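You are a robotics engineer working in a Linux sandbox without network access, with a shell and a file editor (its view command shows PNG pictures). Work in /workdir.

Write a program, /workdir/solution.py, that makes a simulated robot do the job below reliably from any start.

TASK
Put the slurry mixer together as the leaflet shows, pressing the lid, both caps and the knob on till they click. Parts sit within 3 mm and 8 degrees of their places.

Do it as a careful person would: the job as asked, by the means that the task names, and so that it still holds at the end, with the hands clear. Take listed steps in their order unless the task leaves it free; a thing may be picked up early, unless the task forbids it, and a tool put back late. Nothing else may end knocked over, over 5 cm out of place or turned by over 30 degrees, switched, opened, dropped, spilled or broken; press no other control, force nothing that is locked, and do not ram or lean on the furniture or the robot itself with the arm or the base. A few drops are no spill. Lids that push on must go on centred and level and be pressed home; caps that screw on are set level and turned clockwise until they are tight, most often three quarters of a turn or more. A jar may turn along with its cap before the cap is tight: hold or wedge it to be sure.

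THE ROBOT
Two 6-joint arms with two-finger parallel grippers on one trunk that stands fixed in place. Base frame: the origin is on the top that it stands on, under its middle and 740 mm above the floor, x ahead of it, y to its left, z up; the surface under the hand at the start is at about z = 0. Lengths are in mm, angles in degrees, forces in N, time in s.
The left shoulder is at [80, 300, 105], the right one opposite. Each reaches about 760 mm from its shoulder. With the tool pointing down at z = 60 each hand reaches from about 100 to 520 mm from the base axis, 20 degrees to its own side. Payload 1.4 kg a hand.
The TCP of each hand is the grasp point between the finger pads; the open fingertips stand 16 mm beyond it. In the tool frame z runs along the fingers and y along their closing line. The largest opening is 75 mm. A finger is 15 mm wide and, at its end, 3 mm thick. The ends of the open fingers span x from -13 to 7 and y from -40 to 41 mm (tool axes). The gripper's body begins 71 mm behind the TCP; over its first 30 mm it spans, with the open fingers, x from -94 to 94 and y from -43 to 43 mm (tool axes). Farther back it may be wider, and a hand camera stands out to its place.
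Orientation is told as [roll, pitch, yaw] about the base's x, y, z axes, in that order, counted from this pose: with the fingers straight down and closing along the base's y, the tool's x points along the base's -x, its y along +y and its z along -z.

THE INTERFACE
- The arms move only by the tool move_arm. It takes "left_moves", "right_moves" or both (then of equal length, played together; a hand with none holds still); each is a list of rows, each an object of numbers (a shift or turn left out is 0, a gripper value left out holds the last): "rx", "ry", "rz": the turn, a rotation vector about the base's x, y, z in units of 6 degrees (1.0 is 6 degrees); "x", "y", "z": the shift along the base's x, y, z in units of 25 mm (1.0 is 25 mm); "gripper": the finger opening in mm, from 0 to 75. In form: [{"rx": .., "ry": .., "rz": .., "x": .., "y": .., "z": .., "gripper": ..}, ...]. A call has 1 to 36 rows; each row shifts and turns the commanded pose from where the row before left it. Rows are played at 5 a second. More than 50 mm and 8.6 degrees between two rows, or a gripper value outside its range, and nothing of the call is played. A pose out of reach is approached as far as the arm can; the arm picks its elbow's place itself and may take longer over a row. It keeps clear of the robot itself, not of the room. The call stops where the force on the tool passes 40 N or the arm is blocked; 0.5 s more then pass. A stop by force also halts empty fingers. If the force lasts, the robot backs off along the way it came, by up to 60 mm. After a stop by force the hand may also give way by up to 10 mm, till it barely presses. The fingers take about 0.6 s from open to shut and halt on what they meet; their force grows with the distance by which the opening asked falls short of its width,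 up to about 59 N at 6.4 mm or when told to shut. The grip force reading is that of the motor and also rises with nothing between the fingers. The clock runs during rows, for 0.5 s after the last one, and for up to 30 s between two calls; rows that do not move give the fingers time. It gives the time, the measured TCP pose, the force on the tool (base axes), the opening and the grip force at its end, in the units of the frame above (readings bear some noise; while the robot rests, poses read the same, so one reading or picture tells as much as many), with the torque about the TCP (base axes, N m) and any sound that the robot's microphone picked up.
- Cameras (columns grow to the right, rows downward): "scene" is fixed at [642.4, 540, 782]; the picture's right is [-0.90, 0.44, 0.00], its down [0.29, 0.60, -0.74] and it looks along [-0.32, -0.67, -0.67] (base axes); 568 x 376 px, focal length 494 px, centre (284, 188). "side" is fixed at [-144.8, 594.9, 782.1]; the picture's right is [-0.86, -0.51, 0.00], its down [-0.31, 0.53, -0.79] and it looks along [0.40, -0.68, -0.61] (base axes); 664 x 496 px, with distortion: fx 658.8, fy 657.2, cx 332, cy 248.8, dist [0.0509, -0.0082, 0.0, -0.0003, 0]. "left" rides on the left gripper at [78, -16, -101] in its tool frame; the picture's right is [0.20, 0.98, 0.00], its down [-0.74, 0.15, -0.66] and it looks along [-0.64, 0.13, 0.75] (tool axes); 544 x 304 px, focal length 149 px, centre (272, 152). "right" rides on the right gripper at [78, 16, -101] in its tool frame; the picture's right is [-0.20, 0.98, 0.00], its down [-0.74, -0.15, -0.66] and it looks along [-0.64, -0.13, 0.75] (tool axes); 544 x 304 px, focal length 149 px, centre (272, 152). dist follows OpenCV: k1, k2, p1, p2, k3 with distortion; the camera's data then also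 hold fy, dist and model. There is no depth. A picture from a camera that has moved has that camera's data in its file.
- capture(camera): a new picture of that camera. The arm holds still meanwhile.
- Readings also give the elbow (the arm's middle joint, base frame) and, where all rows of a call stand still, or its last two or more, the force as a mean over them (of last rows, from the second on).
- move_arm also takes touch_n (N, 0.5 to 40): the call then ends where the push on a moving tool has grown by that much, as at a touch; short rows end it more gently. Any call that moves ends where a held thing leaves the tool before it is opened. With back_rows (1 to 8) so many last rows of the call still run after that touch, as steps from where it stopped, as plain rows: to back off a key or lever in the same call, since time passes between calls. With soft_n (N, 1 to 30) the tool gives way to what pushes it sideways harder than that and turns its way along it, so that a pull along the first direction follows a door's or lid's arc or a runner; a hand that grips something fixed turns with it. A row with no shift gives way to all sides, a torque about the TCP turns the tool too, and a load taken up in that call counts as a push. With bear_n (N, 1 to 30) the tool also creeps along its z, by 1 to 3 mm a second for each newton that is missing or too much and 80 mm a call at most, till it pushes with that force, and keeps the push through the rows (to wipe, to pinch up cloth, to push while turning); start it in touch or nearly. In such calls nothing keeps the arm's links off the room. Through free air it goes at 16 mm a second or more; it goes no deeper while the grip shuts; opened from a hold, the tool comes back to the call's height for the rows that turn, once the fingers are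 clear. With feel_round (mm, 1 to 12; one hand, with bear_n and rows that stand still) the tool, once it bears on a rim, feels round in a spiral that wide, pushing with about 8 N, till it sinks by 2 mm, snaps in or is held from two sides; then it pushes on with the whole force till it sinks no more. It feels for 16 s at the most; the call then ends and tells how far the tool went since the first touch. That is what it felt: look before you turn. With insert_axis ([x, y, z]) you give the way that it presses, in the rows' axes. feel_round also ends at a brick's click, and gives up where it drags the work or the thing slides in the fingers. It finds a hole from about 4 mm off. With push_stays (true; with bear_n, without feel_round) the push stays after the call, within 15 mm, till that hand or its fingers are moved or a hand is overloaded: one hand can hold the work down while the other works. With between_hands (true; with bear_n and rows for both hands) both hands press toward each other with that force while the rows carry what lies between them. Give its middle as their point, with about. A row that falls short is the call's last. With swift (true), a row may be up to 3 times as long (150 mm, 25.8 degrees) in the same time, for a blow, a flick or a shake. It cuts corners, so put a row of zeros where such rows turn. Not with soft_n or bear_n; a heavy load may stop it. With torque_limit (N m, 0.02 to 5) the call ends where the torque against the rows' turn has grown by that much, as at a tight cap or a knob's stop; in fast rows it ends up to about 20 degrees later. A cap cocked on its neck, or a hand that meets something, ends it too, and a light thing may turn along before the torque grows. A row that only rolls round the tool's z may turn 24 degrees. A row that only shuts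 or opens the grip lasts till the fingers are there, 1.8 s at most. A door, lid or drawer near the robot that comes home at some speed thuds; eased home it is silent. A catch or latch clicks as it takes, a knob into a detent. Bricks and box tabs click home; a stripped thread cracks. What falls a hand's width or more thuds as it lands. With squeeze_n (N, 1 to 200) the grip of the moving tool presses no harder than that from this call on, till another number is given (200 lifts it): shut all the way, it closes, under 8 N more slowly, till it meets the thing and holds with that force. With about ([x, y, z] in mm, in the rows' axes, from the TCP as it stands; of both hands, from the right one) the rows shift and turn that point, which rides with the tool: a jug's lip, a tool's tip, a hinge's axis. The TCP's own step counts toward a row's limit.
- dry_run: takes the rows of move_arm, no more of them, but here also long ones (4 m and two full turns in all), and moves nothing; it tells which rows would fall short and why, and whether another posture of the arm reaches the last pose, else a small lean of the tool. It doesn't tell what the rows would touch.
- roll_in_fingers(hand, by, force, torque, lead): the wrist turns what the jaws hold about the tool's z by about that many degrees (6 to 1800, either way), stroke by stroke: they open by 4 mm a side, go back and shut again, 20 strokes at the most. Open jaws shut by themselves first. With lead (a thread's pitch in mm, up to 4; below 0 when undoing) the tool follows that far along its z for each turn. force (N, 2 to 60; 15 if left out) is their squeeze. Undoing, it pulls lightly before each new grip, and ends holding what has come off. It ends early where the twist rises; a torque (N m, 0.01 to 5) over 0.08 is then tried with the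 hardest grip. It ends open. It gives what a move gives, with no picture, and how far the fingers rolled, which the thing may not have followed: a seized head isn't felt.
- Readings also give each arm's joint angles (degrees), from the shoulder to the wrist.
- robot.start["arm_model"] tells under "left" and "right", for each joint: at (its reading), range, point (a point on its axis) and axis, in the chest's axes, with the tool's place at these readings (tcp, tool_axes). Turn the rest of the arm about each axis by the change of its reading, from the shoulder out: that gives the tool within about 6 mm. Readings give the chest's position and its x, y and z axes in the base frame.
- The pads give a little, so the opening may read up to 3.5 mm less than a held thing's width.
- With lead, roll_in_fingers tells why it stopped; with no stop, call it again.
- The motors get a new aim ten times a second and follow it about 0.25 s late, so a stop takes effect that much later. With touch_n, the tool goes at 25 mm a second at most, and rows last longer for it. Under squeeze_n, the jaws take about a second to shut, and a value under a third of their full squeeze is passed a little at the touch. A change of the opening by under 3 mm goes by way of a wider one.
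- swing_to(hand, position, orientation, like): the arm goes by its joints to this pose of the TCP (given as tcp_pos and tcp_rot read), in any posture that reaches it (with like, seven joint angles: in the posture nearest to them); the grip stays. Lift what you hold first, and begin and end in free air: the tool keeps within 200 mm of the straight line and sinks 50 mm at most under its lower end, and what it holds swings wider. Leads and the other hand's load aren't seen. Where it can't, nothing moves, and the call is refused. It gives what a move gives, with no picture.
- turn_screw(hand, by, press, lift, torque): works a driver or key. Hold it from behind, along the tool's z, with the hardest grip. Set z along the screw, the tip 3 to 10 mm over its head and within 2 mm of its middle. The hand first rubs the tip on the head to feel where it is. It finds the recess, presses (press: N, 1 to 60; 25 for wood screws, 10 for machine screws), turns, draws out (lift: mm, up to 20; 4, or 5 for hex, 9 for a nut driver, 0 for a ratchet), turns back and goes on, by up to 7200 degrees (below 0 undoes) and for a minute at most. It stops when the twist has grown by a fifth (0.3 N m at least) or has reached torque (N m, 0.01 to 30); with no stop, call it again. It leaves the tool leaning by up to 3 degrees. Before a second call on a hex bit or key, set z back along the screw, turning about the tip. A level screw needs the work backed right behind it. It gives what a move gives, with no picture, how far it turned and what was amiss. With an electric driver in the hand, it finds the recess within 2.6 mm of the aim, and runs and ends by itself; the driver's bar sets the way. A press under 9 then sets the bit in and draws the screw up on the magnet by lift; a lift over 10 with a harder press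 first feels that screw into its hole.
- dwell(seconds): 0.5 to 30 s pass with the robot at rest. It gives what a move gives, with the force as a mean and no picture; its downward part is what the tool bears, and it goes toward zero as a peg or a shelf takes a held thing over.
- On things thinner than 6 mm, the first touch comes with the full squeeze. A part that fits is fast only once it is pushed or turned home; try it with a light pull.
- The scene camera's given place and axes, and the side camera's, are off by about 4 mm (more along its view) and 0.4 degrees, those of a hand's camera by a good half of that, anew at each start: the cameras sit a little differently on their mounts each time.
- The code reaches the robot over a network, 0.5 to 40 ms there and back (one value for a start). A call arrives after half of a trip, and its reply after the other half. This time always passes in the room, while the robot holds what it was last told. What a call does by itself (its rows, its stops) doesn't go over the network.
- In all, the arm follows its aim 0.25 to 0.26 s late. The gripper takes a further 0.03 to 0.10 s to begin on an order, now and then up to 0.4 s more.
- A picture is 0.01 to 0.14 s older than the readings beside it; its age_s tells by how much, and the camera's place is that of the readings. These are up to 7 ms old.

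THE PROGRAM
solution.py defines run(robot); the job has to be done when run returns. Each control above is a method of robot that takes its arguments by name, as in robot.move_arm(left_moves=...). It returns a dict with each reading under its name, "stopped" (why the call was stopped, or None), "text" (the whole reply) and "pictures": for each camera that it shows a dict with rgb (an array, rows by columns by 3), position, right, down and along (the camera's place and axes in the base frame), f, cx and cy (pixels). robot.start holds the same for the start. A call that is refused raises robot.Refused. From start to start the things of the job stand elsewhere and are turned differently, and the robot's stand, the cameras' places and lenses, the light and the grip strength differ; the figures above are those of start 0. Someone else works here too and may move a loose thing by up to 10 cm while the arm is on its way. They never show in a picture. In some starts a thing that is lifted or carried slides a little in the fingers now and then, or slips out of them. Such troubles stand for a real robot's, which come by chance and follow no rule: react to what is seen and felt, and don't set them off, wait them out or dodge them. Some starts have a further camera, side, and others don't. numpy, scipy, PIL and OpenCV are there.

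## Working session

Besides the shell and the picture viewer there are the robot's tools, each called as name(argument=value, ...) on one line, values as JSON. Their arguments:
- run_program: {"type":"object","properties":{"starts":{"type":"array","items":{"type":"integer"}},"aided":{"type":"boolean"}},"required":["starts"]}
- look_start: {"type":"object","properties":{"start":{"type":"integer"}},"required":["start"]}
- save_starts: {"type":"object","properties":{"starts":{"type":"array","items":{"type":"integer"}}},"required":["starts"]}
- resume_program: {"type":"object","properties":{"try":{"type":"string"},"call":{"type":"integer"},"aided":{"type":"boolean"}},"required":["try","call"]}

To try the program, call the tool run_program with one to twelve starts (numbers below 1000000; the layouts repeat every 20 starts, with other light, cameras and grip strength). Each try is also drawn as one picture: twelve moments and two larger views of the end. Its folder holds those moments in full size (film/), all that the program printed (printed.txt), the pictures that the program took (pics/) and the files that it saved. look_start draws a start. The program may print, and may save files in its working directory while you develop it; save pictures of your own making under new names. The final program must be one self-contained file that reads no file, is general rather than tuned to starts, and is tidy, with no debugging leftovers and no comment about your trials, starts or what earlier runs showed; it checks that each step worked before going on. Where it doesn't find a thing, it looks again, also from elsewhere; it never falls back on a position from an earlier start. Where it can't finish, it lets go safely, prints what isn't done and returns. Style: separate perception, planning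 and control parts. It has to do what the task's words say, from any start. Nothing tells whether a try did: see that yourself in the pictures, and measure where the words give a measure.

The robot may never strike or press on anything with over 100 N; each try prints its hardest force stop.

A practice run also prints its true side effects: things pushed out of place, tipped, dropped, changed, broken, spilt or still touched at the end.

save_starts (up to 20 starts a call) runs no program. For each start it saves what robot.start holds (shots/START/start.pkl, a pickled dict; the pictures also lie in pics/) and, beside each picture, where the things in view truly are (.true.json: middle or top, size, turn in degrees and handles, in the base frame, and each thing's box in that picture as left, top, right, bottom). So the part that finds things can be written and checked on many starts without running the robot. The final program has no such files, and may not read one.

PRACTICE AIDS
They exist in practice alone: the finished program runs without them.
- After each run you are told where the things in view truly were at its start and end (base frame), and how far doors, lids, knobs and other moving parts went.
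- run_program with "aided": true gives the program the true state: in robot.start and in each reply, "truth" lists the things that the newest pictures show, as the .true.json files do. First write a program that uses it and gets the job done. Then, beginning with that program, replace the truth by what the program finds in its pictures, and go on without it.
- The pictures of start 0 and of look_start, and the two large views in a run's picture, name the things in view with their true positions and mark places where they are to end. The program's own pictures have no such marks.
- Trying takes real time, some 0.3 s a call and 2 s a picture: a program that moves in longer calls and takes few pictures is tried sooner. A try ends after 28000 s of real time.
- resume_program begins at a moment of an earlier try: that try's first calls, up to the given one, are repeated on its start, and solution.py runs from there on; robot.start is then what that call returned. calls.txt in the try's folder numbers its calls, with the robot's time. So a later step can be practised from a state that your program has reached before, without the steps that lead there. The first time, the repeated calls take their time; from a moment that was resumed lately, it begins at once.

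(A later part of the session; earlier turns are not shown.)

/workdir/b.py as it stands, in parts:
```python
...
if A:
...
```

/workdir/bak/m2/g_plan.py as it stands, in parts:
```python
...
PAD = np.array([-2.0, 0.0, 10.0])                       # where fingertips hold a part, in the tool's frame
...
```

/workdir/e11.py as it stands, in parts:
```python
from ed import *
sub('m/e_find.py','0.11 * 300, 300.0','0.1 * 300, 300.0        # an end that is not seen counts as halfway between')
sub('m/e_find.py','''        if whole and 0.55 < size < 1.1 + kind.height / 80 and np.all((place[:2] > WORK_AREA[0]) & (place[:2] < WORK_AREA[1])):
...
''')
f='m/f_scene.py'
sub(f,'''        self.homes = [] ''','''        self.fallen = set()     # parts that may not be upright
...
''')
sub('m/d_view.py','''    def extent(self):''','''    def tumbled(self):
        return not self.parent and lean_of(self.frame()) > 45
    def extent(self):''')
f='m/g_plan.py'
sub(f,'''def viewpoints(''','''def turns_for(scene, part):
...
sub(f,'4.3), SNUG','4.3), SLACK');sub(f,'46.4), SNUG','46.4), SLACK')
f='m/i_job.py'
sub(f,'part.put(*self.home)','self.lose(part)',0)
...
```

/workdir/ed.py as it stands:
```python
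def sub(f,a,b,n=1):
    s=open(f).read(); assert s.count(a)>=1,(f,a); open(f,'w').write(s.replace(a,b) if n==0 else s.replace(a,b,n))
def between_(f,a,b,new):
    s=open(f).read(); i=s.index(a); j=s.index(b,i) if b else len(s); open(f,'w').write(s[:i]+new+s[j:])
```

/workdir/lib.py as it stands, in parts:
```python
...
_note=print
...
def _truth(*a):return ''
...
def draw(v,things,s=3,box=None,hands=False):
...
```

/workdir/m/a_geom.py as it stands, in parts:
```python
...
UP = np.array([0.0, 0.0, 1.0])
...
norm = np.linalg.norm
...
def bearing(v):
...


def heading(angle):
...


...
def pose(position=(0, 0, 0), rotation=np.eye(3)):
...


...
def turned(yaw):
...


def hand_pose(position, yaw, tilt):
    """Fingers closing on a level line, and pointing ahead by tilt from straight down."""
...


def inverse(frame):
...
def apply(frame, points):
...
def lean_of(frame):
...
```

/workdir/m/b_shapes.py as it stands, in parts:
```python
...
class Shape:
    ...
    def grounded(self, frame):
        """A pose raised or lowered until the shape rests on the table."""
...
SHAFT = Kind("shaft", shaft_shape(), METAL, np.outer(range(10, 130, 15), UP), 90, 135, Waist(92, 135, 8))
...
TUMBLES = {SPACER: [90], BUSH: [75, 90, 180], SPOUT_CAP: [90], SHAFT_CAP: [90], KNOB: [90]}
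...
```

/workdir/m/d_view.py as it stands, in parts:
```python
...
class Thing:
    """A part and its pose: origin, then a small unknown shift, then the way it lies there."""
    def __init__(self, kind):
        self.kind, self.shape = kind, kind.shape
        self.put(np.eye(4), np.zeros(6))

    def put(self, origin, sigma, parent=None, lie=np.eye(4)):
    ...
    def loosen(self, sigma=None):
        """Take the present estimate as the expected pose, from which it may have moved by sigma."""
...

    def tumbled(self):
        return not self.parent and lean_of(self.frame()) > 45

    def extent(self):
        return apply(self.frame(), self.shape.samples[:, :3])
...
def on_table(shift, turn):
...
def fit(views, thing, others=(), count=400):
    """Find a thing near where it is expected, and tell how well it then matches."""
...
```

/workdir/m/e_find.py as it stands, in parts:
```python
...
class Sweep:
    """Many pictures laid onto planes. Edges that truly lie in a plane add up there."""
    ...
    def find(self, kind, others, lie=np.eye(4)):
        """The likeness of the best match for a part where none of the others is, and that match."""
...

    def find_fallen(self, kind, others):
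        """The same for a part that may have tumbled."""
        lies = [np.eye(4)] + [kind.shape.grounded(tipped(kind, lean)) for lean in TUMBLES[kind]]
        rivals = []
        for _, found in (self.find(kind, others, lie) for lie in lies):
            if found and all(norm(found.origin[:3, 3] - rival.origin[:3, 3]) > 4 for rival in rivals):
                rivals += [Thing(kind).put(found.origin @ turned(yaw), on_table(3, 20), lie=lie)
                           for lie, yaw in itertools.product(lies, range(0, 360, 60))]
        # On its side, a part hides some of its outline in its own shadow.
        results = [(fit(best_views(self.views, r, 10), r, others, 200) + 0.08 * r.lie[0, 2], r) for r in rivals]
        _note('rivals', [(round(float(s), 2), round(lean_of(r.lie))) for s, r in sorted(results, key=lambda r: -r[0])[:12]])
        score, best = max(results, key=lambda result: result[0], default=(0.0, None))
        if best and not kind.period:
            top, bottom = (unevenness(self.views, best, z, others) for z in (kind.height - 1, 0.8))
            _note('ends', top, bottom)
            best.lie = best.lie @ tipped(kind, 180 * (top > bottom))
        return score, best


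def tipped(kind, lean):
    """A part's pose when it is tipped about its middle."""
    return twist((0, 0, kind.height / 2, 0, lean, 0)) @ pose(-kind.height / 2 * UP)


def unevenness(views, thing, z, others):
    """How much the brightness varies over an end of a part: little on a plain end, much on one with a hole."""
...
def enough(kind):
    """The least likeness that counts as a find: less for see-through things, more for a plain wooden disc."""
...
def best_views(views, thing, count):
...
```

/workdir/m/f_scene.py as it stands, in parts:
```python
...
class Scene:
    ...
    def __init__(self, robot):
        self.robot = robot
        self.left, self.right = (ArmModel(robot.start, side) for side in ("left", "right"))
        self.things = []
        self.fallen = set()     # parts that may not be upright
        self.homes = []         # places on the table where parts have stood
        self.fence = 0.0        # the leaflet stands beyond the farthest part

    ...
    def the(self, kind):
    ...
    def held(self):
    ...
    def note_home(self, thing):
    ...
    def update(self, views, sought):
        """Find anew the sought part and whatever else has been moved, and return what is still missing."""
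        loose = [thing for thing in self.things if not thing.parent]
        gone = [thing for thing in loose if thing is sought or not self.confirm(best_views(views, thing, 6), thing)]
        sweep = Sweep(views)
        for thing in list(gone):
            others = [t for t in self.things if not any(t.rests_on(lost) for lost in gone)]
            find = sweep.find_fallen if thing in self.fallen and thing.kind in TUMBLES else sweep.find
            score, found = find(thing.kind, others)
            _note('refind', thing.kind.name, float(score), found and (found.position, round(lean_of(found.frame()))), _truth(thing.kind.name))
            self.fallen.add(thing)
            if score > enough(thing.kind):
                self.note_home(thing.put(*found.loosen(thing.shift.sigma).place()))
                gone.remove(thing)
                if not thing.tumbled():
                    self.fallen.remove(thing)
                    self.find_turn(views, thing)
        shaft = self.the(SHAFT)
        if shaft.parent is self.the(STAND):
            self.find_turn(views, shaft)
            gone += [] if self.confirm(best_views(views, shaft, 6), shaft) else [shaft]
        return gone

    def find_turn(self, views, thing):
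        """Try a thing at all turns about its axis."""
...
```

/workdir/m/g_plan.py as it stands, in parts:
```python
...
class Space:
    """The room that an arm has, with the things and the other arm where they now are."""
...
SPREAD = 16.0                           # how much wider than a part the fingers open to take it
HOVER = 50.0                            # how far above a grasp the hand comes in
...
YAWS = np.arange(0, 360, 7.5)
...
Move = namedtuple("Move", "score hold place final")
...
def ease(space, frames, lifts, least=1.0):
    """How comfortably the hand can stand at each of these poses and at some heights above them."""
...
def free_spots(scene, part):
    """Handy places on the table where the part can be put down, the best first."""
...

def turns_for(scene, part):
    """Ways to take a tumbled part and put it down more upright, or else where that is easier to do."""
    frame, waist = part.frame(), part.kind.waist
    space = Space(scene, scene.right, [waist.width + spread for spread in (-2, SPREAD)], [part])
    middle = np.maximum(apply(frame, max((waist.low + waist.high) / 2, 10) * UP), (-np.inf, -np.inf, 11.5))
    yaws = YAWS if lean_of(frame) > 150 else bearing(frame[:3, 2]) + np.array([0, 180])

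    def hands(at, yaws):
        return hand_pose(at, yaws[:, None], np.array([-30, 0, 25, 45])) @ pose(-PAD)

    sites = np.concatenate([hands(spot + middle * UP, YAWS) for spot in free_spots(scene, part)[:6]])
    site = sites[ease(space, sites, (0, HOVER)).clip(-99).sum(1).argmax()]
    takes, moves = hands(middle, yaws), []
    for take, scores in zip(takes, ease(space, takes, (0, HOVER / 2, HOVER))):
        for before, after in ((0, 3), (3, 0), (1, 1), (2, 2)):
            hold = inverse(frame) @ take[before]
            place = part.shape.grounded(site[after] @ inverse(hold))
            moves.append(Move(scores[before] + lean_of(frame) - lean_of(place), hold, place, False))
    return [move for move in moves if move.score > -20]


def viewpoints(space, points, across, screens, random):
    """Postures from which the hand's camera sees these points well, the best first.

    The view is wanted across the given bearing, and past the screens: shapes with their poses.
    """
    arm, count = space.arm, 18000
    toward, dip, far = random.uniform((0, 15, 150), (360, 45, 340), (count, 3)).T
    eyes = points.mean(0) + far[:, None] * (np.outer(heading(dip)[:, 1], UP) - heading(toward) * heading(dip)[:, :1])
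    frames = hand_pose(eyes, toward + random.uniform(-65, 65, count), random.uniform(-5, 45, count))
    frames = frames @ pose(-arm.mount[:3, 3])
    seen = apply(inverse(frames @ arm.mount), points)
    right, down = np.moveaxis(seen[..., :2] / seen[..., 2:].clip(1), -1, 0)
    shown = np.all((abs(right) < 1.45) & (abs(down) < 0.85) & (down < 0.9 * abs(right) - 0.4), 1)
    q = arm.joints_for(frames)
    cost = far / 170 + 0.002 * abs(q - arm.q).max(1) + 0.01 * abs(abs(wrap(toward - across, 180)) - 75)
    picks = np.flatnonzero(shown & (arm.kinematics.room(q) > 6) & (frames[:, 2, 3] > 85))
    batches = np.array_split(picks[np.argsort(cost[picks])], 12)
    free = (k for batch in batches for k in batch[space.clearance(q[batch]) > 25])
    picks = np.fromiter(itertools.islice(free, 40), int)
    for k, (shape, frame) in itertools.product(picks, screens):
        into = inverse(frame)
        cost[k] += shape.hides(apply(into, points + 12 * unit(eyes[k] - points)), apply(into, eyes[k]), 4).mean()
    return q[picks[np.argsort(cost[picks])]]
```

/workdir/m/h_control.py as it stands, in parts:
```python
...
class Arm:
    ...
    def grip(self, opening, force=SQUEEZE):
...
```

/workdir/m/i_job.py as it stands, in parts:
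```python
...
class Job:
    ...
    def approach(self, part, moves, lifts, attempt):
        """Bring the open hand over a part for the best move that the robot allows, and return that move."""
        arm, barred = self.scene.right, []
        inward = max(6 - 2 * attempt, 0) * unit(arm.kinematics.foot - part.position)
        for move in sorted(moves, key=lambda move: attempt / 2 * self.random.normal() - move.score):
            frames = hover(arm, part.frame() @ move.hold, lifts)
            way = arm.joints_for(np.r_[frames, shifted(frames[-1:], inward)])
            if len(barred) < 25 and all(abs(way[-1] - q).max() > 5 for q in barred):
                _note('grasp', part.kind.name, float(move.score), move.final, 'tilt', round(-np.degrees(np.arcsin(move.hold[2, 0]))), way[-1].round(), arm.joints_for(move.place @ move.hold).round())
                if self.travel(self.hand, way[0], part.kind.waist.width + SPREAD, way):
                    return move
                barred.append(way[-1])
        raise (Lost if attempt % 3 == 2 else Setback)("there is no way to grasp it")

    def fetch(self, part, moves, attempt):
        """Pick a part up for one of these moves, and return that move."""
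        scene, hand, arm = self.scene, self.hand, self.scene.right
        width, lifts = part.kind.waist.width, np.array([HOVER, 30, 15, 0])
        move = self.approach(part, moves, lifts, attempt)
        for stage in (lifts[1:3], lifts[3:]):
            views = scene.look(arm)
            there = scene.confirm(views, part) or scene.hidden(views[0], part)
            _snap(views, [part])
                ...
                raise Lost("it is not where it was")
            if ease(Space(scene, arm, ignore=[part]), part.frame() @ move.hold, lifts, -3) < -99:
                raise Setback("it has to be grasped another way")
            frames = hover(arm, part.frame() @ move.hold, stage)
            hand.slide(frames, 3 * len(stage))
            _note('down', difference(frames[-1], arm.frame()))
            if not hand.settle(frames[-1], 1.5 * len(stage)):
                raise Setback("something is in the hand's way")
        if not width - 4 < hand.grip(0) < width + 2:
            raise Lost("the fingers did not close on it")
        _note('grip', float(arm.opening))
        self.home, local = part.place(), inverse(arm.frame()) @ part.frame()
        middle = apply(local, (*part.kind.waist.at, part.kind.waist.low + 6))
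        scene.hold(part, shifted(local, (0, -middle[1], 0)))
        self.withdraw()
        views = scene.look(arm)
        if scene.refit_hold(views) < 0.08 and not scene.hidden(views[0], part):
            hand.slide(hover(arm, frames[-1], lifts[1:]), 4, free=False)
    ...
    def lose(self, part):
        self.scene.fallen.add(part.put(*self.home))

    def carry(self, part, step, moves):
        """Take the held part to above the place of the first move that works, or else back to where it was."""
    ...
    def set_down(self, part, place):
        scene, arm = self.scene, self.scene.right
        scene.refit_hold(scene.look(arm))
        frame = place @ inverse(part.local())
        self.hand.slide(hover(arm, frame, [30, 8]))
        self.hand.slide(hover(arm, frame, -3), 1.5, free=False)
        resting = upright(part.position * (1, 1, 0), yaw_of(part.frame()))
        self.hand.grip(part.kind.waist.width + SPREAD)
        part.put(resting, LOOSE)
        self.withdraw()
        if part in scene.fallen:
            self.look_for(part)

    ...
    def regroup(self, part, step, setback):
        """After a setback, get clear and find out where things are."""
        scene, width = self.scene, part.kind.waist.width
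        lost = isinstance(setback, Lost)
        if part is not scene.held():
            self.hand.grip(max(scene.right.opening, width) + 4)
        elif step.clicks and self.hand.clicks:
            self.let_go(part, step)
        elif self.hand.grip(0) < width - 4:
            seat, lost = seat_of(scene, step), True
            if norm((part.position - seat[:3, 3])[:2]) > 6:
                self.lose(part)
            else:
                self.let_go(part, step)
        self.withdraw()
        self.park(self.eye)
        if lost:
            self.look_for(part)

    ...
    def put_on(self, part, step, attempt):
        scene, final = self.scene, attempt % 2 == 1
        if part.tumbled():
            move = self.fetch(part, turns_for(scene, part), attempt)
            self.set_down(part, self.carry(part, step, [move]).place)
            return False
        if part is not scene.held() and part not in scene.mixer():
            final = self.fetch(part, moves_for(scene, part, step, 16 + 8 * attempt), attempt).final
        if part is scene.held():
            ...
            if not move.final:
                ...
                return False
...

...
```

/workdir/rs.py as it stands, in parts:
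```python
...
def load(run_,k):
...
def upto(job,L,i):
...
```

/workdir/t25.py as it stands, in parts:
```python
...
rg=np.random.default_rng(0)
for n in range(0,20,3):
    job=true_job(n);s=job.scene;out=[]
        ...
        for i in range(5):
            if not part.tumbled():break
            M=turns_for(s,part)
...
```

```bash
cd /workdir && cat > e12.py <<'EOF'
from ed import *
f='m/f_scene.py'
between_(f,'''            find = sweep.find_fallen if''','''        shaft = self.the(SHAFT)
        if shaft.parent''','''            score, found = sweep.find_fallen(thing, others) if thing.fallen else sweep.find(thing.kind, others)
            _note('refind', thing.kind.name, float(score), found and (found.position, round(lean_of(found.frame()))), _truth(thing.kind.name))
            if score > enough(thing.kind):
                self.note_home(thing.put(*found.loosen(thing.shift.sigma).place()))
                gone.remove(thing)
                thing.fallen = lean_of(thing.frame()) > 45
                if not thing.fallen:
                    self.find_turn(views, thing)
            elif thing is sought:
                thing.fallen = thing.kind in TUMBLES
''')
sub(f,'''        self.fallen = set()     # parts that may not be upright
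''','')
f='m/d_view.py'
sub(f,'''    def tumbled(self):
        return not self.parent and lean_of(self.frame()) > 45

''','')
sub(f,'''        self.put(np.eye(4), np.zeros(6))
''','''        self.fallen = False     # whether it may have tumbled and has not been seen upright since
        self.put(np.eye(4), np.zeros(6))
''')
f='m/e_find.py'
between_(f,'    def find_fallen','def tipped','''    def find_fallen(self, part, others):
        """The same for a part that may have tumbled, and rolled some way from where it was."""
        def rate(rival):
            score = fit(best_views(self.views, rival, 10), rival, others, 200)
            on_its_side = rival.lie[0, 2]       # it then hides some of its outline in its own shadow
            return score + 0.08 * on_its_side - min(norm(rival.position - part.position) / 2500, 0.12)

        kind, rivals = part.kind, []
        lies = [np.eye(4)] + [kind.shape.grounded(tipped(kind, lean)) for lean in TUMBLES[kind]]
        for found in [part] + [self.find(kind, others, lie)[1] for lie in lies]:
            if found and all(norm(found.origin[:3, 3] - rival.origin[:3, 3]) > 4 for rival in rivals):
                rivals += [Thing(kind).put(found.origin @ turned(yaw), on_table(3, 20), lie=lie)
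                           for lie, yaw in itertools.product(lies, range(0, 360, 60))]
        score, best = max(zip(map(rate, rivals), rivals), key=lambda result: result[0])
        if not kind.period:
            top, bottom = (unevenness(self.views, best, z, others) for z in (kind.height - 1, 0.8))
            _note('ends', top, bottom)
            best.lie = best.lie @ tipped(kind, 180 * (top > bottom))
        return score, best


''')
f='m/g_plan.py'
between_(f,'def turns_for','def viewpoints','''def turns_for(scene, part):
    """Ways to take a tumbled part and put it down more upright, or else where that is easier to do."""
    def hands(at, yaws):
        return hand_pose(at, yaws[:, None], np.array([-30, -12, 5, 25, 45])) @ pose(-PAD)

    frame, waist, foot = part.frame(), part.kind.waist, scene.right.kinematics.foot
    space = Space(scene, scene.right, [waist.width + spread for spread in (-2, SPREAD)], [part])
    middle = np.maximum(apply(frame, max((waist.low + waist.high) / 2, 10) * UP), (-np.inf, -np.inf, 11.5))
    sites = np.concatenate([hands(spot + middle * UP, bearing(spot - foot) + np.arange(-60, 61, 15))
                            for spot in free_spots(scene, part)])
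    site = sites[ease(space, sites, (0, HOVER)).min(1).argmax()]
    yaws = YAWS if lean_of(frame) > 150 else bearing(frame[:3, 2]) + np.arange(0, 360, 90)
    takes, moves = hands(middle, yaws), []
    for take, scores in zip(takes, ease(space, takes, (0, HOVER / 2, HOVER))):
        for before, after in ((0, 4), (4, 0), (1, 1), (2, 2), (3, 3)):
            hold = inverse(frame) @ take[before]
            place, by_its_ends = part.shape.grounded(site[after] @ inverse(hold)), abs(hold[2, 1])
            score = scores[before] + lean_of(frame) - lean_of(place) - 20 * by_its_ends
            moves.append(Move(score, hold, place, False))
    return [move for move in moves if move.score > -45]


''')
f='m/i_job.py'
sub(f,'''        self.scene.fallen.add(part.put(*self.home))
''','''        part.put(*self.home).fallen = part.kind in TUMBLES
''')
sub(f,'if part in scene.fallen:','if part.fallen:')
sub(f,'''        if part.tumbled():
            move = self.fetch(part, turns_for(scene, part), attempt)
            self.set_down(part, self.carry(part, step, [move]).place)
            return False
''','''        if part.fallen:
            moves = [] if part is scene.held() else [self.fetch(part, turns_for(scene, part), attempt)]
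            self.set_down(part, self.carry(part, step, moves).place)
            return False
''')
sub(f,'''        if not width - 4 < hand.grip(0) < width + 2:
''','''        if not self.grips(part):
''')
sub(f,'''        elif self.hand.grip(0) < width - 4:
''','''        elif not self.grips(part):
''')
sub(f,'''    def fetch(self''','''    def grips(self, part):
        """Shut the fingers, and tell whether they have the part between them."""
        widths = [part.kind.waist.width, part.kind.height] if part.fallen else [part.kind.waist.width]
        return min(widths) - 4 < self.hand.grip(0) < max(widths) + 2

    def fetch(self''')
sub(f,"np.arcsin(move.hold[2, 0])","np.arcsin((part.frame() @ move.hold)[2, 0])")
EOF
python3 e12.py; sed -i 's/if not part.tumbled():break/if lean_of(part.frame())<45:break/' t25.py; sed -i 's/range(0,20,3)/eval(sys.argv[1])/' t25.py
(timeout 560 python3 t25.py "range(0,10)" > o1.txt 2>&1 &  timeout 560 python3 t25.py "range(10,20)" > o2.txt 2>&1; wait); cat o1.txt o2.txt | cut -c1-220; grep -h " grip " runs/02[12]_*/notes.txt | awk '{print int($3*2)/2}' | sort -n | uniq -c | tr '\n' ';'
```

```text
0 spacer 180 98>105@236 22>90@237 22>90@241 22>90@237 22>90@241 | bush 90 25>90@319 24>90@319 24>90@319 24>90@319 24>90@319 | knob 90 24>90@296 91>15@298 | spout cap 180 100>105@236 22>90@237 22>90@240 22>90@237 22>90@24
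1 spacer 180 98>105@224 95>15@226 | bush 180 100>105@227 91>15@228 | knob 90 21>90@230 83>15@227 | spout cap 180 83>105@230 86>15@227
2 spacer 180 75>105@191 93>15@188 | bush 75 97>0@164 | knob 90 95>15@163 | spout cap 180 98>105@160 85>15@164
3 spacer 90 24>90@163 96>15@167 | bush 90 24>90@162 95>15@165 | knob 90 95>15@166 | spout cap 180 98>105@169 88>15@166
4 spacer 180 98>105@169 88>15@172 | bush 90 24>90@204 92>15@208 | knob 90 23>90@243 95>15@245 | spout cap 180 98>105@170 88>15@173
5 spacer 180 96>105@171 92>15@174 | bush 90 95>15@148 | knob 180 86>105@149 95>15@149 | spout cap 180 97>105@184 97>15@182
6 spacer 180 87>105@178 88>15@175 | bush 180 97>105@174 95>15@174 | knob 180 100>105@176 96>15@175 | spout cap 180 100>105@172 91>15@175
7 spacer 180 97>105@154 97>15@152 | bush 90 -23>90@146 4>90@146 4>90@146 4>90@146 4>90@146 | knob 90 91>15@205 | spout cap 90 24>90@153 97>15@152
8 spacer 90 19>90@198 89>15@200 | bush 180 100>105@205 73>15@206 | knob 180 99>105@200 85>15@199 | spout cap 180 98>105@202 82>15@200
9 spacer 180 98>105@175 97>15@178 | bush 75 9>75@181 97>15@177 | knob 180 98>105@232 96>15@232 | spout cap 90 24>90@176 97>15@178
10 spacer 180 96>105@242 24>90@247 24>90@247 24>90@247 24>90@247 | bush 90 23>90@205 92>15@209 | knob 90 14>90@163 93>15@166 | spout cap 180 83>105@289 4>90@289 24>90@290 4>90@293 79>15@291
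11 spacer 180 100>105@220 97>15@223 | bush 180 95>105@218 95>15@218 | knob 90 24>90@244 95>15@246 | spout cap 180 94>105@228 24>90@222 91>15@224
12 spacer 180 97>105@225 24>90@217 91>15@222 | bush 75 96>0@227 | knob 90 24>90@224 93>15@226 | spout cap 180 97>105@244 91>15@242
13 spacer 90 69>15@216 | bush 90 24>90@210 66>15@214 | knob 90 25>90@212 96>15@214 | spout cap 180 100>105@212 97>15@215
14 spacer 180 77>105@242 95>15@243 | bush 90 15>90@205 96>15@207 | knob 90 4>90@248 95>15@244 | spout cap 180 97>105@206 97>15@208
15 spacer 180 96>105@211 96>15@213 | bush 90 93>15@213 | knob 180 98>105@213 92>15@214 | spout cap 180 99>105@212 96>15@214
16 spacer 180 100>105@244 96>15@246 | bush 180 98>105@247 94>15@170 | knob 180 99>105@228 96>15@227 | spout cap 180 97>105@249 94>15@247
17 spacer 180 96>105@176 72>15@180 | bush 90 22>90@229 93>15@226 | knob 90 92>15@201 | spout cap 90 11>90@214 97>15@212
18 spacer 90 24>90@218 95>15@220 | bush 180 98>105@220 96>15@219 | knob 180 97>105@198 95>15@198 | spout cap 180 98>105@222 91>15@220
19 spacer 180 97>105@239 93>15@243 | bush 75 3>75@199 24>90@201 90>15@203 | knob 180 99>105@205 96>15@204 | spout cap 90 24>90@180 96>15@181
     12 4.5;      7 5;     16 7;     16 16;     33 16.5;      4 17;      1 19;     28 19.5;      5 20;      8 20.5;      9 21;      7 23;     10 23.5;      5 27;     11 27.5;      1 28;
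```

```bash
cd /workdir && cat > e13.py <<'EOF'
from ed import *
f='m/g_plan.py'
sub(f,'''    sites = np.concatenate([hands(spot + middle * UP, bearing(spot - foot) + np.arange(-60, 61, 15))
                            for spot in free_spots(scene, part)])
    site = sites[ease(space, sites, (0, HOVER)).min(1).argmax()]
''','''    sites = np.concatenate([hands(foot + reach * heading(way) + middle * UP, way + np.array([-25, 0, 25]))
                            for reach in range(160, 250, 20) for way in range(-30, 100, 8)])
    site = sites[ease(space, sites, (0, HOVER / 2, HOVER)).min(1).argmax()]
''')
EOF
python3 e13.py
(timeout 560 python3 t25.py "range(0,10)" > o1.txt 2>&1 &  timeout 560 python3 t25.py "range(10,20)" > o2.txt 2>&1; wait); cat o1.txt o2.txt | cut -c1-200
cat > d12.py <<'EOF'
from rs import *
import lib
lib._note=lambda *a:0
r,k0,a,b=sys.argv[1],*map(int,sys.argv[2:5]);k=eval(sys.argv[5])
ST=pickle.load(open('runs/'+r+'/snaps.pkl','rb'))[1]
job,L=load('runs/'+r,max(x for x in ST if x<=k0));s=job.scene
V=[upto(job,L,i) for i in range(a,b+1) if L[i][0]=='capture']
p=s.the(k);oth=[t for t in s.things if t is not p]
sc,t=Sweep(V).find_fallen(p,oth);print(len(V),sc,t.position,lean_of(t.frame()))
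cv2.imwrite('v/a.png',np.hstack([draw(v,[t],5,(t.position,20)) for v in best_views(V,t,6)]))
EOF
python3 d12.py 025_start13 361 361 392 BUSH
```

```text
0 spacer 180 98>105@195 79>15@199 | bush 90 25>90@194 87>15@199 | knob 90 24>90@196 83>15@199 | spout cap 180 100>105@196 81>15@200
1 spacer 180 98>105@195 79>15@199 | bush 180 100>105@200 80>15@201 | knob 90 21>90@204 85>15@201 | spout cap 180 83>105@204 92>15@200
2 spacer 180 75>105@185 80>15@181 | bush 75 97>0@180 | knob 90 95>15@179 | spout cap 180 98>105@176 95>15@180
3 spacer 90 24>90@196 92>15@201 | bush 90 24>90@174 81>15@179 | knob 90 95>15@179 | spout cap 180 98>105@164 94>15@160
4 spacer 180 98>105@195 79>15@199 | bush 90 24>90@194 88>15@199 | knob 90 23>90@196 89>15@199 | spout cap 180 98>105@196 81>15@200
5 spacer 180 96>105@175 95>15@179 | bush 90 95>15@179 | knob 180 86>105@181 95>15@181 | spout cap 180 97>105@184 89>15@180
6 spacer 180 87>105@185 80>15@181 | bush 180 97>105@180 91>15@179 | knob 180 100>105@181 95>15@181 | spout cap 180 100>105@176 95>15@180
7 spacer 180 97>105@185 77>15@181 | bush 90 -23>90@177 23>90@174 91>15@179 | knob 90 91>15@179 | spout cap 90 24>90@182 95>15@180
8 spacer 90 19>90@156 86>15@161 | bush 180 100>105@160 82>15@161 | knob 180 99>105@161 85>15@161 | spout cap 180 98>105@164 92>15@160
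9 spacer 180 98>105@175 95>15@179 | bush 75 9>75@185 95>15@181 | knob 180 98>105@181 95>15@181 | spout cap 90 24>90@178 94>15@180
10 spacer 180 96>105@195 24>90@204 80>15@199 | bush 90 23>90@194 92>15@199 | knob 90 14>90@196 92>15@199 | spout cap 180 83>105@196 24>90@202 84>15@200
11 spacer 180 100>105@155 77>15@159 | bush 180 95>105@200 85>15@199 | knob 90 24>90@196 92>15@199 | spout cap 180 94>105@204 89>15@200
12 spacer 180 97>105@205 92>15@201 | bush 75 96>0@200 | knob 90 24>90@196 92>15@199 | spout cap 180 97>105@204 92>15@200
13 spacer 90 69>15@161 | bush 90 24>90@154 87>15@159 | knob 90 25>90@196 92>15@199 | spout cap 180 100>105@156 81>15@160
14 spacer 180 77>105@175 95>15@179 | bush 90 15>90@174 94>15@179 | knob 90 4>90@182 24>90@184 95>15@181 | spout cap 180 97>105@176 95>15@180
15 spacer 180 96>105@155 78>15@159 | bush 90 93>15@159 | knob 180 98>105@199 92>15@199 | spout cap 180 99>105@156 81>15@160
16 spacer 180 100>105@195 89>15@199 | bush 180 98>105@180 93>15@179 | knob 180 99>105@201 90>15@201 | spout cap 180 97>105@204 92>15@200
17 spacer 180 96>105@155 78>15@159 | bush 90 22>90@206 85>15@201 | knob 90 92>15@179 | spout cap 90 11>90@202 86>15@200
18 spacer 90 24>90@196 92>15@201 | bush 180 98>105@200 81>15@201 | knob 180 97>105@181 95>15@181 | spout cap 180 98>105@184 87>15@180
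19 spacer 180 97>105@155 78>15@159 | bush 75 3>75@158 24>90@154 94>15@159 | knob 180 99>105@161 85>15@161 | spout cap 90 24>90@158 90>15@160
13 0.3129636986415857 [180.42 -16.68  23.9 ] 180.0
```

```bash
cd /workdir && cat > e14.py <<'EOF'
from ed import *
sub('m/f_scene.py','if score > enough(thing.kind):','if score > enough(thing.kind) - 0.07 * thing.fallen:')
EOF
python3 e14.py; python3 b.py x_inj.py
```

```text
(no output)
```

run_program(starts=[0,3,7,9,10,13], aided=true)

```text
start 0: the program ran to its end; ended at 1951 s after 763 calls; force stops 0; side effects: none; picture: runs/026_start0/film.png
truly, at the start (base frame, mm): mixer jug middle [241.0, -196.0, 55.0], turned -107.0 degrees; square shaft middle [465.0, 19.0, 81.0], turned -84.0 degrees; wire beater middle [136.0, -25.0, 15.0], turned -157.0 degrees; beater spacer middle [467.0, 116.0, 6.0], turned 41.0 degrees; wire beater middle [367.0, 26.0, 15.0], turned -46.0 degrees; shaft bush middle [455.0, -137.0, 12.0], turned 134.0 degrees; mixer crank middle [376.0, -103.0, 12.0], turned 79.0 degrees; mixer lid middle [398.0, -235.0, 13.0], turned -73.0 degrees; shaft cap middle [497.0, -213.0, 8.0], turned -129.0 degrees; crank knob middle [235.0, -33.0, 14.0], turned -84.0 degrees; spout cap middle [491.0, -321.0, 8.0], turned 17.0 degrees; broccoli crown middle [386.0, 279.0, 29.0], turned -146.0 degrees; broccoli crown middle [386.0, 207.0, 29.0], turned -99.0 degrees; pineapple chunk middle [312.0, 279.0, 18.0], turned -177.0 degrees; pineapple chunk middle [313.0, 206.0, 18.0], turned -130.0 degrees; vegetable board middle [314.0, 207.0, 5.0], turned -90.0 degrees
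truly, at the end (base frame, mm): mixer jug middle [241.0, -196.0, 55.0], turned -107.0 degrees; wire beater middle [247.0, -177.0, 43.0], turned 163.0 degrees; beater spacer middle [247.0, -177.0, 65.0], turned -17.0 degrees; wire beater middle [248.0, -177.0, 85.0], turned -106.0 degrees; shaft bush middle [247.0, -177.0, 126.0], turned -107.0 degrees; mixer crank middle [242.0, -196.0, 150.0], turned -107.0 degrees; mixer lid middle [247.0, -177.0, 115.0], turned -106.0 degrees; shaft cap middle [247.0, -177.0, 158.0], turned -108.0 degrees; crank knob middle [235.0, -217.0, 160.0], turned -138.0 degrees; spout cap middle [214.0, -167.0, 123.0], turned 30.0 degrees; pineapple chunk middle [312.0, 279.0, 18.0], turned -177.0 degrees; broccoli crown middle [386.0, 279.0, 29.0], turned -146.0 degrees; mushroom cap middle [242.0, 279.0, 21.0], turned 121.0 degrees; pineapple chunk middle [313.0, 206.0, 18.0], turned -130.0 degrees; broccoli crown middle [386.0, 207.0, 29.0], turned -99.0 degrees; mushroom cap middle [242.0, 207.0, 21.0], turned 168.0 degrees
Setback with the spacer: TEST DROP
Setback with the spacer: there is no way to grasp it
Setback with the spacer: there is no way to grasp it
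Setback with the spout cap: TEST DROP
Setback with the bush: TEST DROP
Setback with the shaft cap: TEST DROP
Setback with the knob: TEST DROP
The mixer is put together.

start 3: the program ran to its end; ended at 1787 s after 724 calls; force stops 0; side effects: none; picture: runs/026_start3/film.png
truly, at the start (base frame, mm): mixer jug middle [360.0, -135.0, 55.0], turned -90.0 degrees; square shaft middle [479.0, -51.0, 81.0], turned -89.0 degrees; wire beater middle [205.0, -5.0, 15.0], turned -66.0 degrees; beater spacer middle [196.0, -137.0, 6.0], turned 168.0 degrees; wire beater middle [378.0, 33.0, 15.0], turned -77.0 degrees; shaft bush middle [167.0, -236.0, 12.0], turned -55.0 degrees; mixer crank middle [261.0, -121.0, 12.0], turned -163.0 degrees; mixer lid middle [348.0, -284.0, 13.0], turned -7.0 degrees; shaft cap middle [484.0, -202.0, 8.0], turned 123.0 degrees; crank knob middle [85.0, -134.0, 14.0], turned -43.0 degrees; spout cap middle [219.0, -222.0, 8.0], turned -74.0 degrees; broccoli crown middle [386.0, 279.0, 29.0], turned -146.0 degrees; broccoli crown middle [386.0, 207.0, 29.0], turned -99.0 degrees; pineapple chunk middle [312.0, 279.0, 18.0], turned -177.0 degrees; pineapple chunk middle [313.0, 206.0, 18.0], turned -130.0 degrees; vegetable board middle [314.0, 207.0, 5.0], turned -90.0 degrees
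truly, at the end (base frame, mm): mixer jug middle [360.0, -135.0, 55.0], turned -90.0 degrees; square shaft middle [360.0, -115.0, 83.0], turned -89.0 degrees; wire beater middle [360.0, -115.0, 43.0], turned -85.0 degrees; beater spacer middle [164.0, -140.0, 9.0], turned 168.0 degrees; wire beater middle [378.0, 33.0, 15.0], turned -77.0 degrees; shaft bush middle [167.0, -236.0, 12.0], turned -55.0 degrees; mixer crank middle [261.0, -121.0, 12.0], turned -163.0 degrees; mixer lid middle [348.0, -284.0, 13.0], turned -7.0 degrees; shaft cap middle [484.0, -202.0, 8.0], turned 123.0 degrees; crank knob middle [85.0, -134.0, 14.0], turned -43.0 degrees; spout cap middle [219.0, -222.0, 8.0], turned -74.0 degrees; pineapple chunk middle [312.0, 279.0, 18.0], turned -177.0 degrees; mushroom cap middle [242.0, 279.0, 21.0], turned 121.0 degrees; pineapple chunk middle [313.0, 206.0, 18.0], turned -130.0 degrees; broccoli crown middle [386.0, 207.0, 29.0], turned -99.0 degrees; vegetable board middle [314.0, 207.0, 5.0], turned -90.0 degrees
Setback with the spacer: TEST DROP
Setback with the spacer: it has to be grasped another way
Setback with the spacer: the fingers did not close on it
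Stopped: the spacer could not be put in its place. Not put on: spacer, beater, lid, spout cap, bush, crank, shaft cap, knob

start 7: the program ran to its end; ended at 1836 s after 708 calls; force stops 0; side effects: none; picture: runs/026_start7/film.png
truly, at the start (base frame, mm): mixer jug middle [348.0, -127.0, 55.0], turned -160.0 degrees; square shaft middle [461.0, -2.0, 81.0], turned -67.0 degrees; wire beater middle [187.0, 29.0, 15.0], turned 172.0 degrees; beater spacer middle [205.0, -310.0, 6.0], turned 176.0 degrees; wire beater middle [324.0, 19.0, 15.0], turned 61.0 degrees; shaft bush middle [154.0, -318.0, 12.0], turned 97.0 degrees; mixer crank middle [146.0, -69.0, 12.0], turned 56.0 degrees; mixer lid middle [326.0, -287.0, 13.0], turned -132.0 degrees; shaft cap middle [214.0, -94.0, 8.0], turned -87.0 degrees; crank knob middle [181.0, -144.0, 14.0], turned -143.0 degrees; spout cap middle [80.0, -181.0, 8.0], turned 8.0 degrees; broccoli crown middle [386.0, 279.0, 29.0], turned -146.0 degrees; broccoli crown middle [386.0, 207.0, 29.0], turned -99.0 degrees; pineapple chunk middle [312.0, 279.0, 18.0], turned -177.0 degrees; pineapple chunk middle [313.0, 206.0, 18.0], turned -130.0 degrees; vegetable board middle [314.0, 207.0, 5.0], turned -90.0 degrees
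truly, at the end (base frame, mm): mixer jug middle [348.0, -127.0, 55.0], turned -160.0 degrees; square shaft middle [366.0, -120.0, 83.0], turned -69.0 degrees; wire beater middle [367.0, -120.0, 43.0], turned -158.0 degrees; beater spacer middle [367.0, -120.0, 65.0], turned -161.0 degrees; wire beater middle [366.0, -120.0, 85.0], turned 22.0 degrees; shaft bush middle [154.0, -318.0, 12.0], turned 97.0 degrees; mixer crank middle [146.0, -69.0, 12.0], turned 56.0 degrees; mixer lid middle [366.0, -120.0, 115.0], turned -159.0 degrees; shaft cap middle [214.0, -94.0, 8.0], turned -87.0 degrees; crank knob middle [181.0, -144.0, 14.0], turned -143.0 degrees; spout cap middle [239.0, -242.0, 10.0], turned -96.0 degrees; pineapple chunk middle [312.0, 279.0, 18.0], turned -177.0 degrees; broccoli crown middle [386.0, 279.0, 29.0], turned -146.0 degrees; mushroom cap middle [242.0, 279.0, 21.0], turned 121.0 degrees; pineapple chunk middle [313.0, 206.0, 18.0], turned -130.0 degrees; broccoli crown middle [386.0, 207.0, 29.0], turned -99.0 degrees
Setback with the spacer: TEST DROP
Setback with the spout cap: TEST DROP
Setback with the spout cap: the right arm fell short
Setback with the spout cap: the right arm fell short
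Setback with the spout cap: the right arm fell short
Setback with the spout cap: the right arm fell short
Setback with the spout cap: the right arm fell short
Setback with the spout cap: the right arm fell short
Stopped: the spout cap could not be put in its place. Not put on: spout cap, bush, crank, shaft cap, knob

start 9: the program ran to its end; ended at 3140 s after 1318 calls; force stops 0; side effects: none; picture: runs/026_start9/film.png
truly, at the start (base frame, mm): mixer jug middle [334.0, -122.0, 55.0], turned -92.0 degrees; square shaft middle [466.0, 0.0, 81.0], turned -90.0 degrees; wire beater middle [242.0, 41.0, 15.0], turned -101.0 degrees; beater spacer middle [258.0, -162.0, 6.0], turned -22.0 degrees; wire beater middle [368.0, 31.0, 15.0], turned -66.0 degrees; shaft bush middle [194.0, -311.0, 12.0], turned -42.0 degrees; mixer crank middle [436.0, -140.0, 12.0], turned 55.0 degrees; mixer lid middle [387.0, -300.0, 13.0], turned 43.0 degrees; shaft cap middle [141.0, -47.0, 8.0], turned 113.0 degrees; crank knob middle [176.0, -97.0, 14.0], turned 123.0 degrees; spout cap middle [125.0, -213.0, 8.0], turned 95.0 degrees; broccoli crown middle [386.0, 279.0, 29.0], turned -146.0 degrees; broccoli crown middle [386.0, 207.0, 29.0], turned -99.0 degrees; pineapple chunk middle [312.0, 279.0, 18.0], turned -177.0 degrees; pineapple chunk middle [313.0, 206.0, 18.0], turned -130.0 degrees; vegetable board middle [314.0, 207.0, 5.0], turned -90.0 degrees
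truly, at the end (base frame, mm): mixer jug middle [334.0, -122.0, 55.0], turned -92.0 degrees; square shaft middle [335.0, -103.0, 83.0], turned -90.0 degrees; wire beater middle [335.0, -103.0, 44.0], turned -90.0 degrees; beater spacer middle [336.0, -103.0, 65.0], turned -1.0 degrees; wire beater middle [336.0, -102.0, 86.0], turned 2.0 degrees; shaft bush middle [335.0, -103.0, 126.0], turned -1.0 degrees; mixer crank middle [337.0, -122.0, 150.0], turned -90.0 degrees; mixer lid middle [335.0, -102.0, 115.0], turned -92.0 degrees; shaft cap middle [336.0, -103.0, 158.0], turned 71.0 degrees; crank knob middle [213.0, -275.0, 11.0], turned 74.0 degrees; spout cap middle [301.0, -101.0, 123.0], turned 116.0 degrees; pineapple chunk middle [312.0, 279.0, 18.0], turned -177.0 degrees; broccoli crown middle [386.0, 279.0, 29.0], turned -146.0 degrees; mushroom cap middle [242.0, 279.0, 21.0], turned 121.0 degrees; pineapple chunk middle [313.0, 206.0, 18.0], turned -130.0 degrees; broccoli crown middle [386.0, 207.0, 29.0], turned -99.0 degrees
Setback with the spacer: TEST DROP
Setback with the spout cap: TEST DROP
Setback with the bush: TEST DROP
Setback with the crank: stopped in row 10 (right hand): the held thing left the tool; the commanded pose is now the measured one
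Setback with the shaft cap: TEST DROP
Setback with the knob: TEST DROP
Stopped: the knob could not be put in its place. Not put on: knob

start 10: the program ran to its end; ended at 2919 s after 1230 calls; force stops 0; side effects: none; picture: runs/026_start10/film.png
truly, at the start (base frame, mm): mixer jug middle [301.0, -112.0, 55.0], turned -87.0 degrees; square shaft middle [451.0, -9.0, 81.0], turned -70.0 degrees; wire beater middle [110.0, -101.0, 15.0], turned -13.0 degrees; beater spacer middle [388.0, -174.0, 6.0], turned 179.0 degrees; wire beater middle [264.0, 25.0, 15.0], turned 114.0 degrees; shaft bush middle [185.0, -131.0, 12.0], turned 177.0 degrees; mixer crank middle [280.0, -300.0, 12.0], turned 128.0 degrees; mixer lid middle [395.0, -291.0, 13.0], turned -114.0 degrees; shaft cap middle [196.0, -175.0, 8.0], turned 12.0 degrees; crank knob middle [212.0, -231.0, 14.0], turned -120.0 degrees; spout cap middle [219.0, -59.0, 8.0], turned -36.0 degrees; broccoli crown middle [386.0, 279.0, 29.0], turned -146.0 degrees; broccoli crown middle [386.0, 207.0, 29.0], turned -99.0 degrees; pineapple chunk middle [312.0, 279.0, 18.0], turned -177.0 degrees; pineapple chunk middle [313.0, 206.0, 18.0], turned -130.0 degrees; vegetable board middle [314.0, 207.0, 5.0], turned -90.0 degrees
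truly, at the end (base frame, mm): mixer jug middle [301.0, -112.0, 55.0], turned -87.0 degrees; square shaft middle [301.0, -92.0, 83.0], turned -83.0 degrees; wire beater middle [301.0, -92.0, 44.0], turned -83.0 degrees; beater spacer middle [301.0, -92.0, 65.0], turned -173.0 degrees; wire beater middle [302.0, -92.0, 85.0], turned 100.0 degrees; shaft bush middle [301.0, -92.0, 126.0], turned -173.0 degrees; mixer crank middle [305.0, -112.0, 150.0], turned -83.0 degrees; mixer lid middle [300.0, -92.0, 115.0], turned -87.0 degrees; shaft cap middle [302.0, -93.0, 158.0], turned 31.0 degrees; crank knob middle [241.0, -243.0, 11.0], turned -95.0 degrees; spout cap middle [266.0, -94.0, 123.0], turned -19.0 degrees; pineapple chunk middle [312.0, 279.0, 18.0], turned -177.0 degrees; broccoli crown middle [386.0, 279.0, 29.0], turned -146.0 degrees; mushroom cap middle [242.0, 279.0, 21.0], turned 121.0 degrees; pineapple chunk middle [313.0, 206.0, 18.0], turned -130.0 degrees; broccoli crown middle [386.0, 207.0, 29.0], turned -99.0 degrees
Setback with the spacer: TEST DROP
Setback with the spout cap: TEST DROP
Setback with the bush: TEST DROP
Setback with the shaft cap: TEST DROP
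Setback with the knob: TEST DROP
Stopped: the knob could not be put in its place. Not put on: knob

start 13: the program ran to its end; ended at 2761 s after 993 calls; force stops 0; side effects: none; picture: runs/026_start13/film.png
truly, at the start (base frame, mm): mixer jug middle [337.0, -138.0, 55.0], turned -90.0 degrees; square shaft middle [466.0, 32.0, 81.0], turned -93.0 degrees; wire beater middle [262.0, 11.0, 15.0], turned -99.0 degrees; beater spacer middle [220.0, -194.0, 6.0], turned 60.0 degrees; wire beater middle [373.0, 6.0, 15.0], turned -77.0 degrees; shaft bush middle [188.0, 41.0, 12.0], turned 171.0 degrees; mixer crank middle [303.0, -261.0, 12.0], turned 114.0 degrees; mixer lid middle [458.0, -259.0, 13.0], turned -98.0 degrees; shaft cap middle [432.0, -123.0, 8.0], turned -46.0 degrees; crank knob middle [204.0, -104.0, 14.0], turned 52.0 degrees; spout cap middle [157.0, -64.0, 8.0], turned 36.0 degrees; broccoli crown middle [386.0, 279.0, 29.0], turned -146.0 degrees; broccoli crown middle [386.0, 207.0, 29.0], turned -99.0 degrees; pineapple chunk middle [312.0, 279.0, 18.0], turned -177.0 degrees; pineapple chunk middle [313.0, 206.0, 18.0], turned -130.0 degrees; vegetable board middle [314.0, 207.0, 5.0], turned -90.0 degrees
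truly, at the end (base frame, mm): mixer jug middle [337.0, -138.0, 55.0], turned -90.0 degrees; square shaft middle [337.0, -118.0, 83.0], turned -89.0 degrees; wire beater middle [337.0, -118.0, 43.0], turned -88.0 degrees; beater spacer middle [338.0, -118.0, 65.0], turned -179.0 degrees; wire beater middle [337.0, -118.0, 85.0], turned -89.0 degrees; shaft bush middle [212.0, -246.0, 12.0], turned -96.0 degrees; mixer crank middle [303.0, -261.0, 12.0], turned 114.0 degrees; mixer lid middle [337.0, -118.0, 115.0], turned -89.0 degrees; shaft cap middle [432.0, -123.0, 8.0], turned -46.0 degrees; crank knob middle [204.0, -104.0, 14.0], turned 52.0 degrees; spout cap middle [303.0, -119.0, 123.0], turned 15.0 degrees; pineapple chunk middle [312.0, 279.0, 18.0], turned -177.0 degrees; broccoli crown middle [386.0, 279.0, 29.0], turned -146.0 degrees; mushroom cap middle [242.0, 279.0, 21.0], turned 121.0 degrees; pineapple chunk middle [313.0, 206.0, 18.0], turned -130.0 degrees; broccoli crown middle [386.0, 207.0, 29.0], turned -99.0 degrees
Setback with the spacer: TEST DROP
Setback with the spout cap: TEST DROP
Setback with the bush: TEST DROP
Setback with the bush: it is not where it was
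Setback with the bush: it is not where it was
Setback with the bush: it is not where it was
Setback with the bush: it is not where it was
Setback with the bush: the right arm fell short
Stopped: the bush could not be put in its place. Not put on: bush, crank, shaft cap, knob
```

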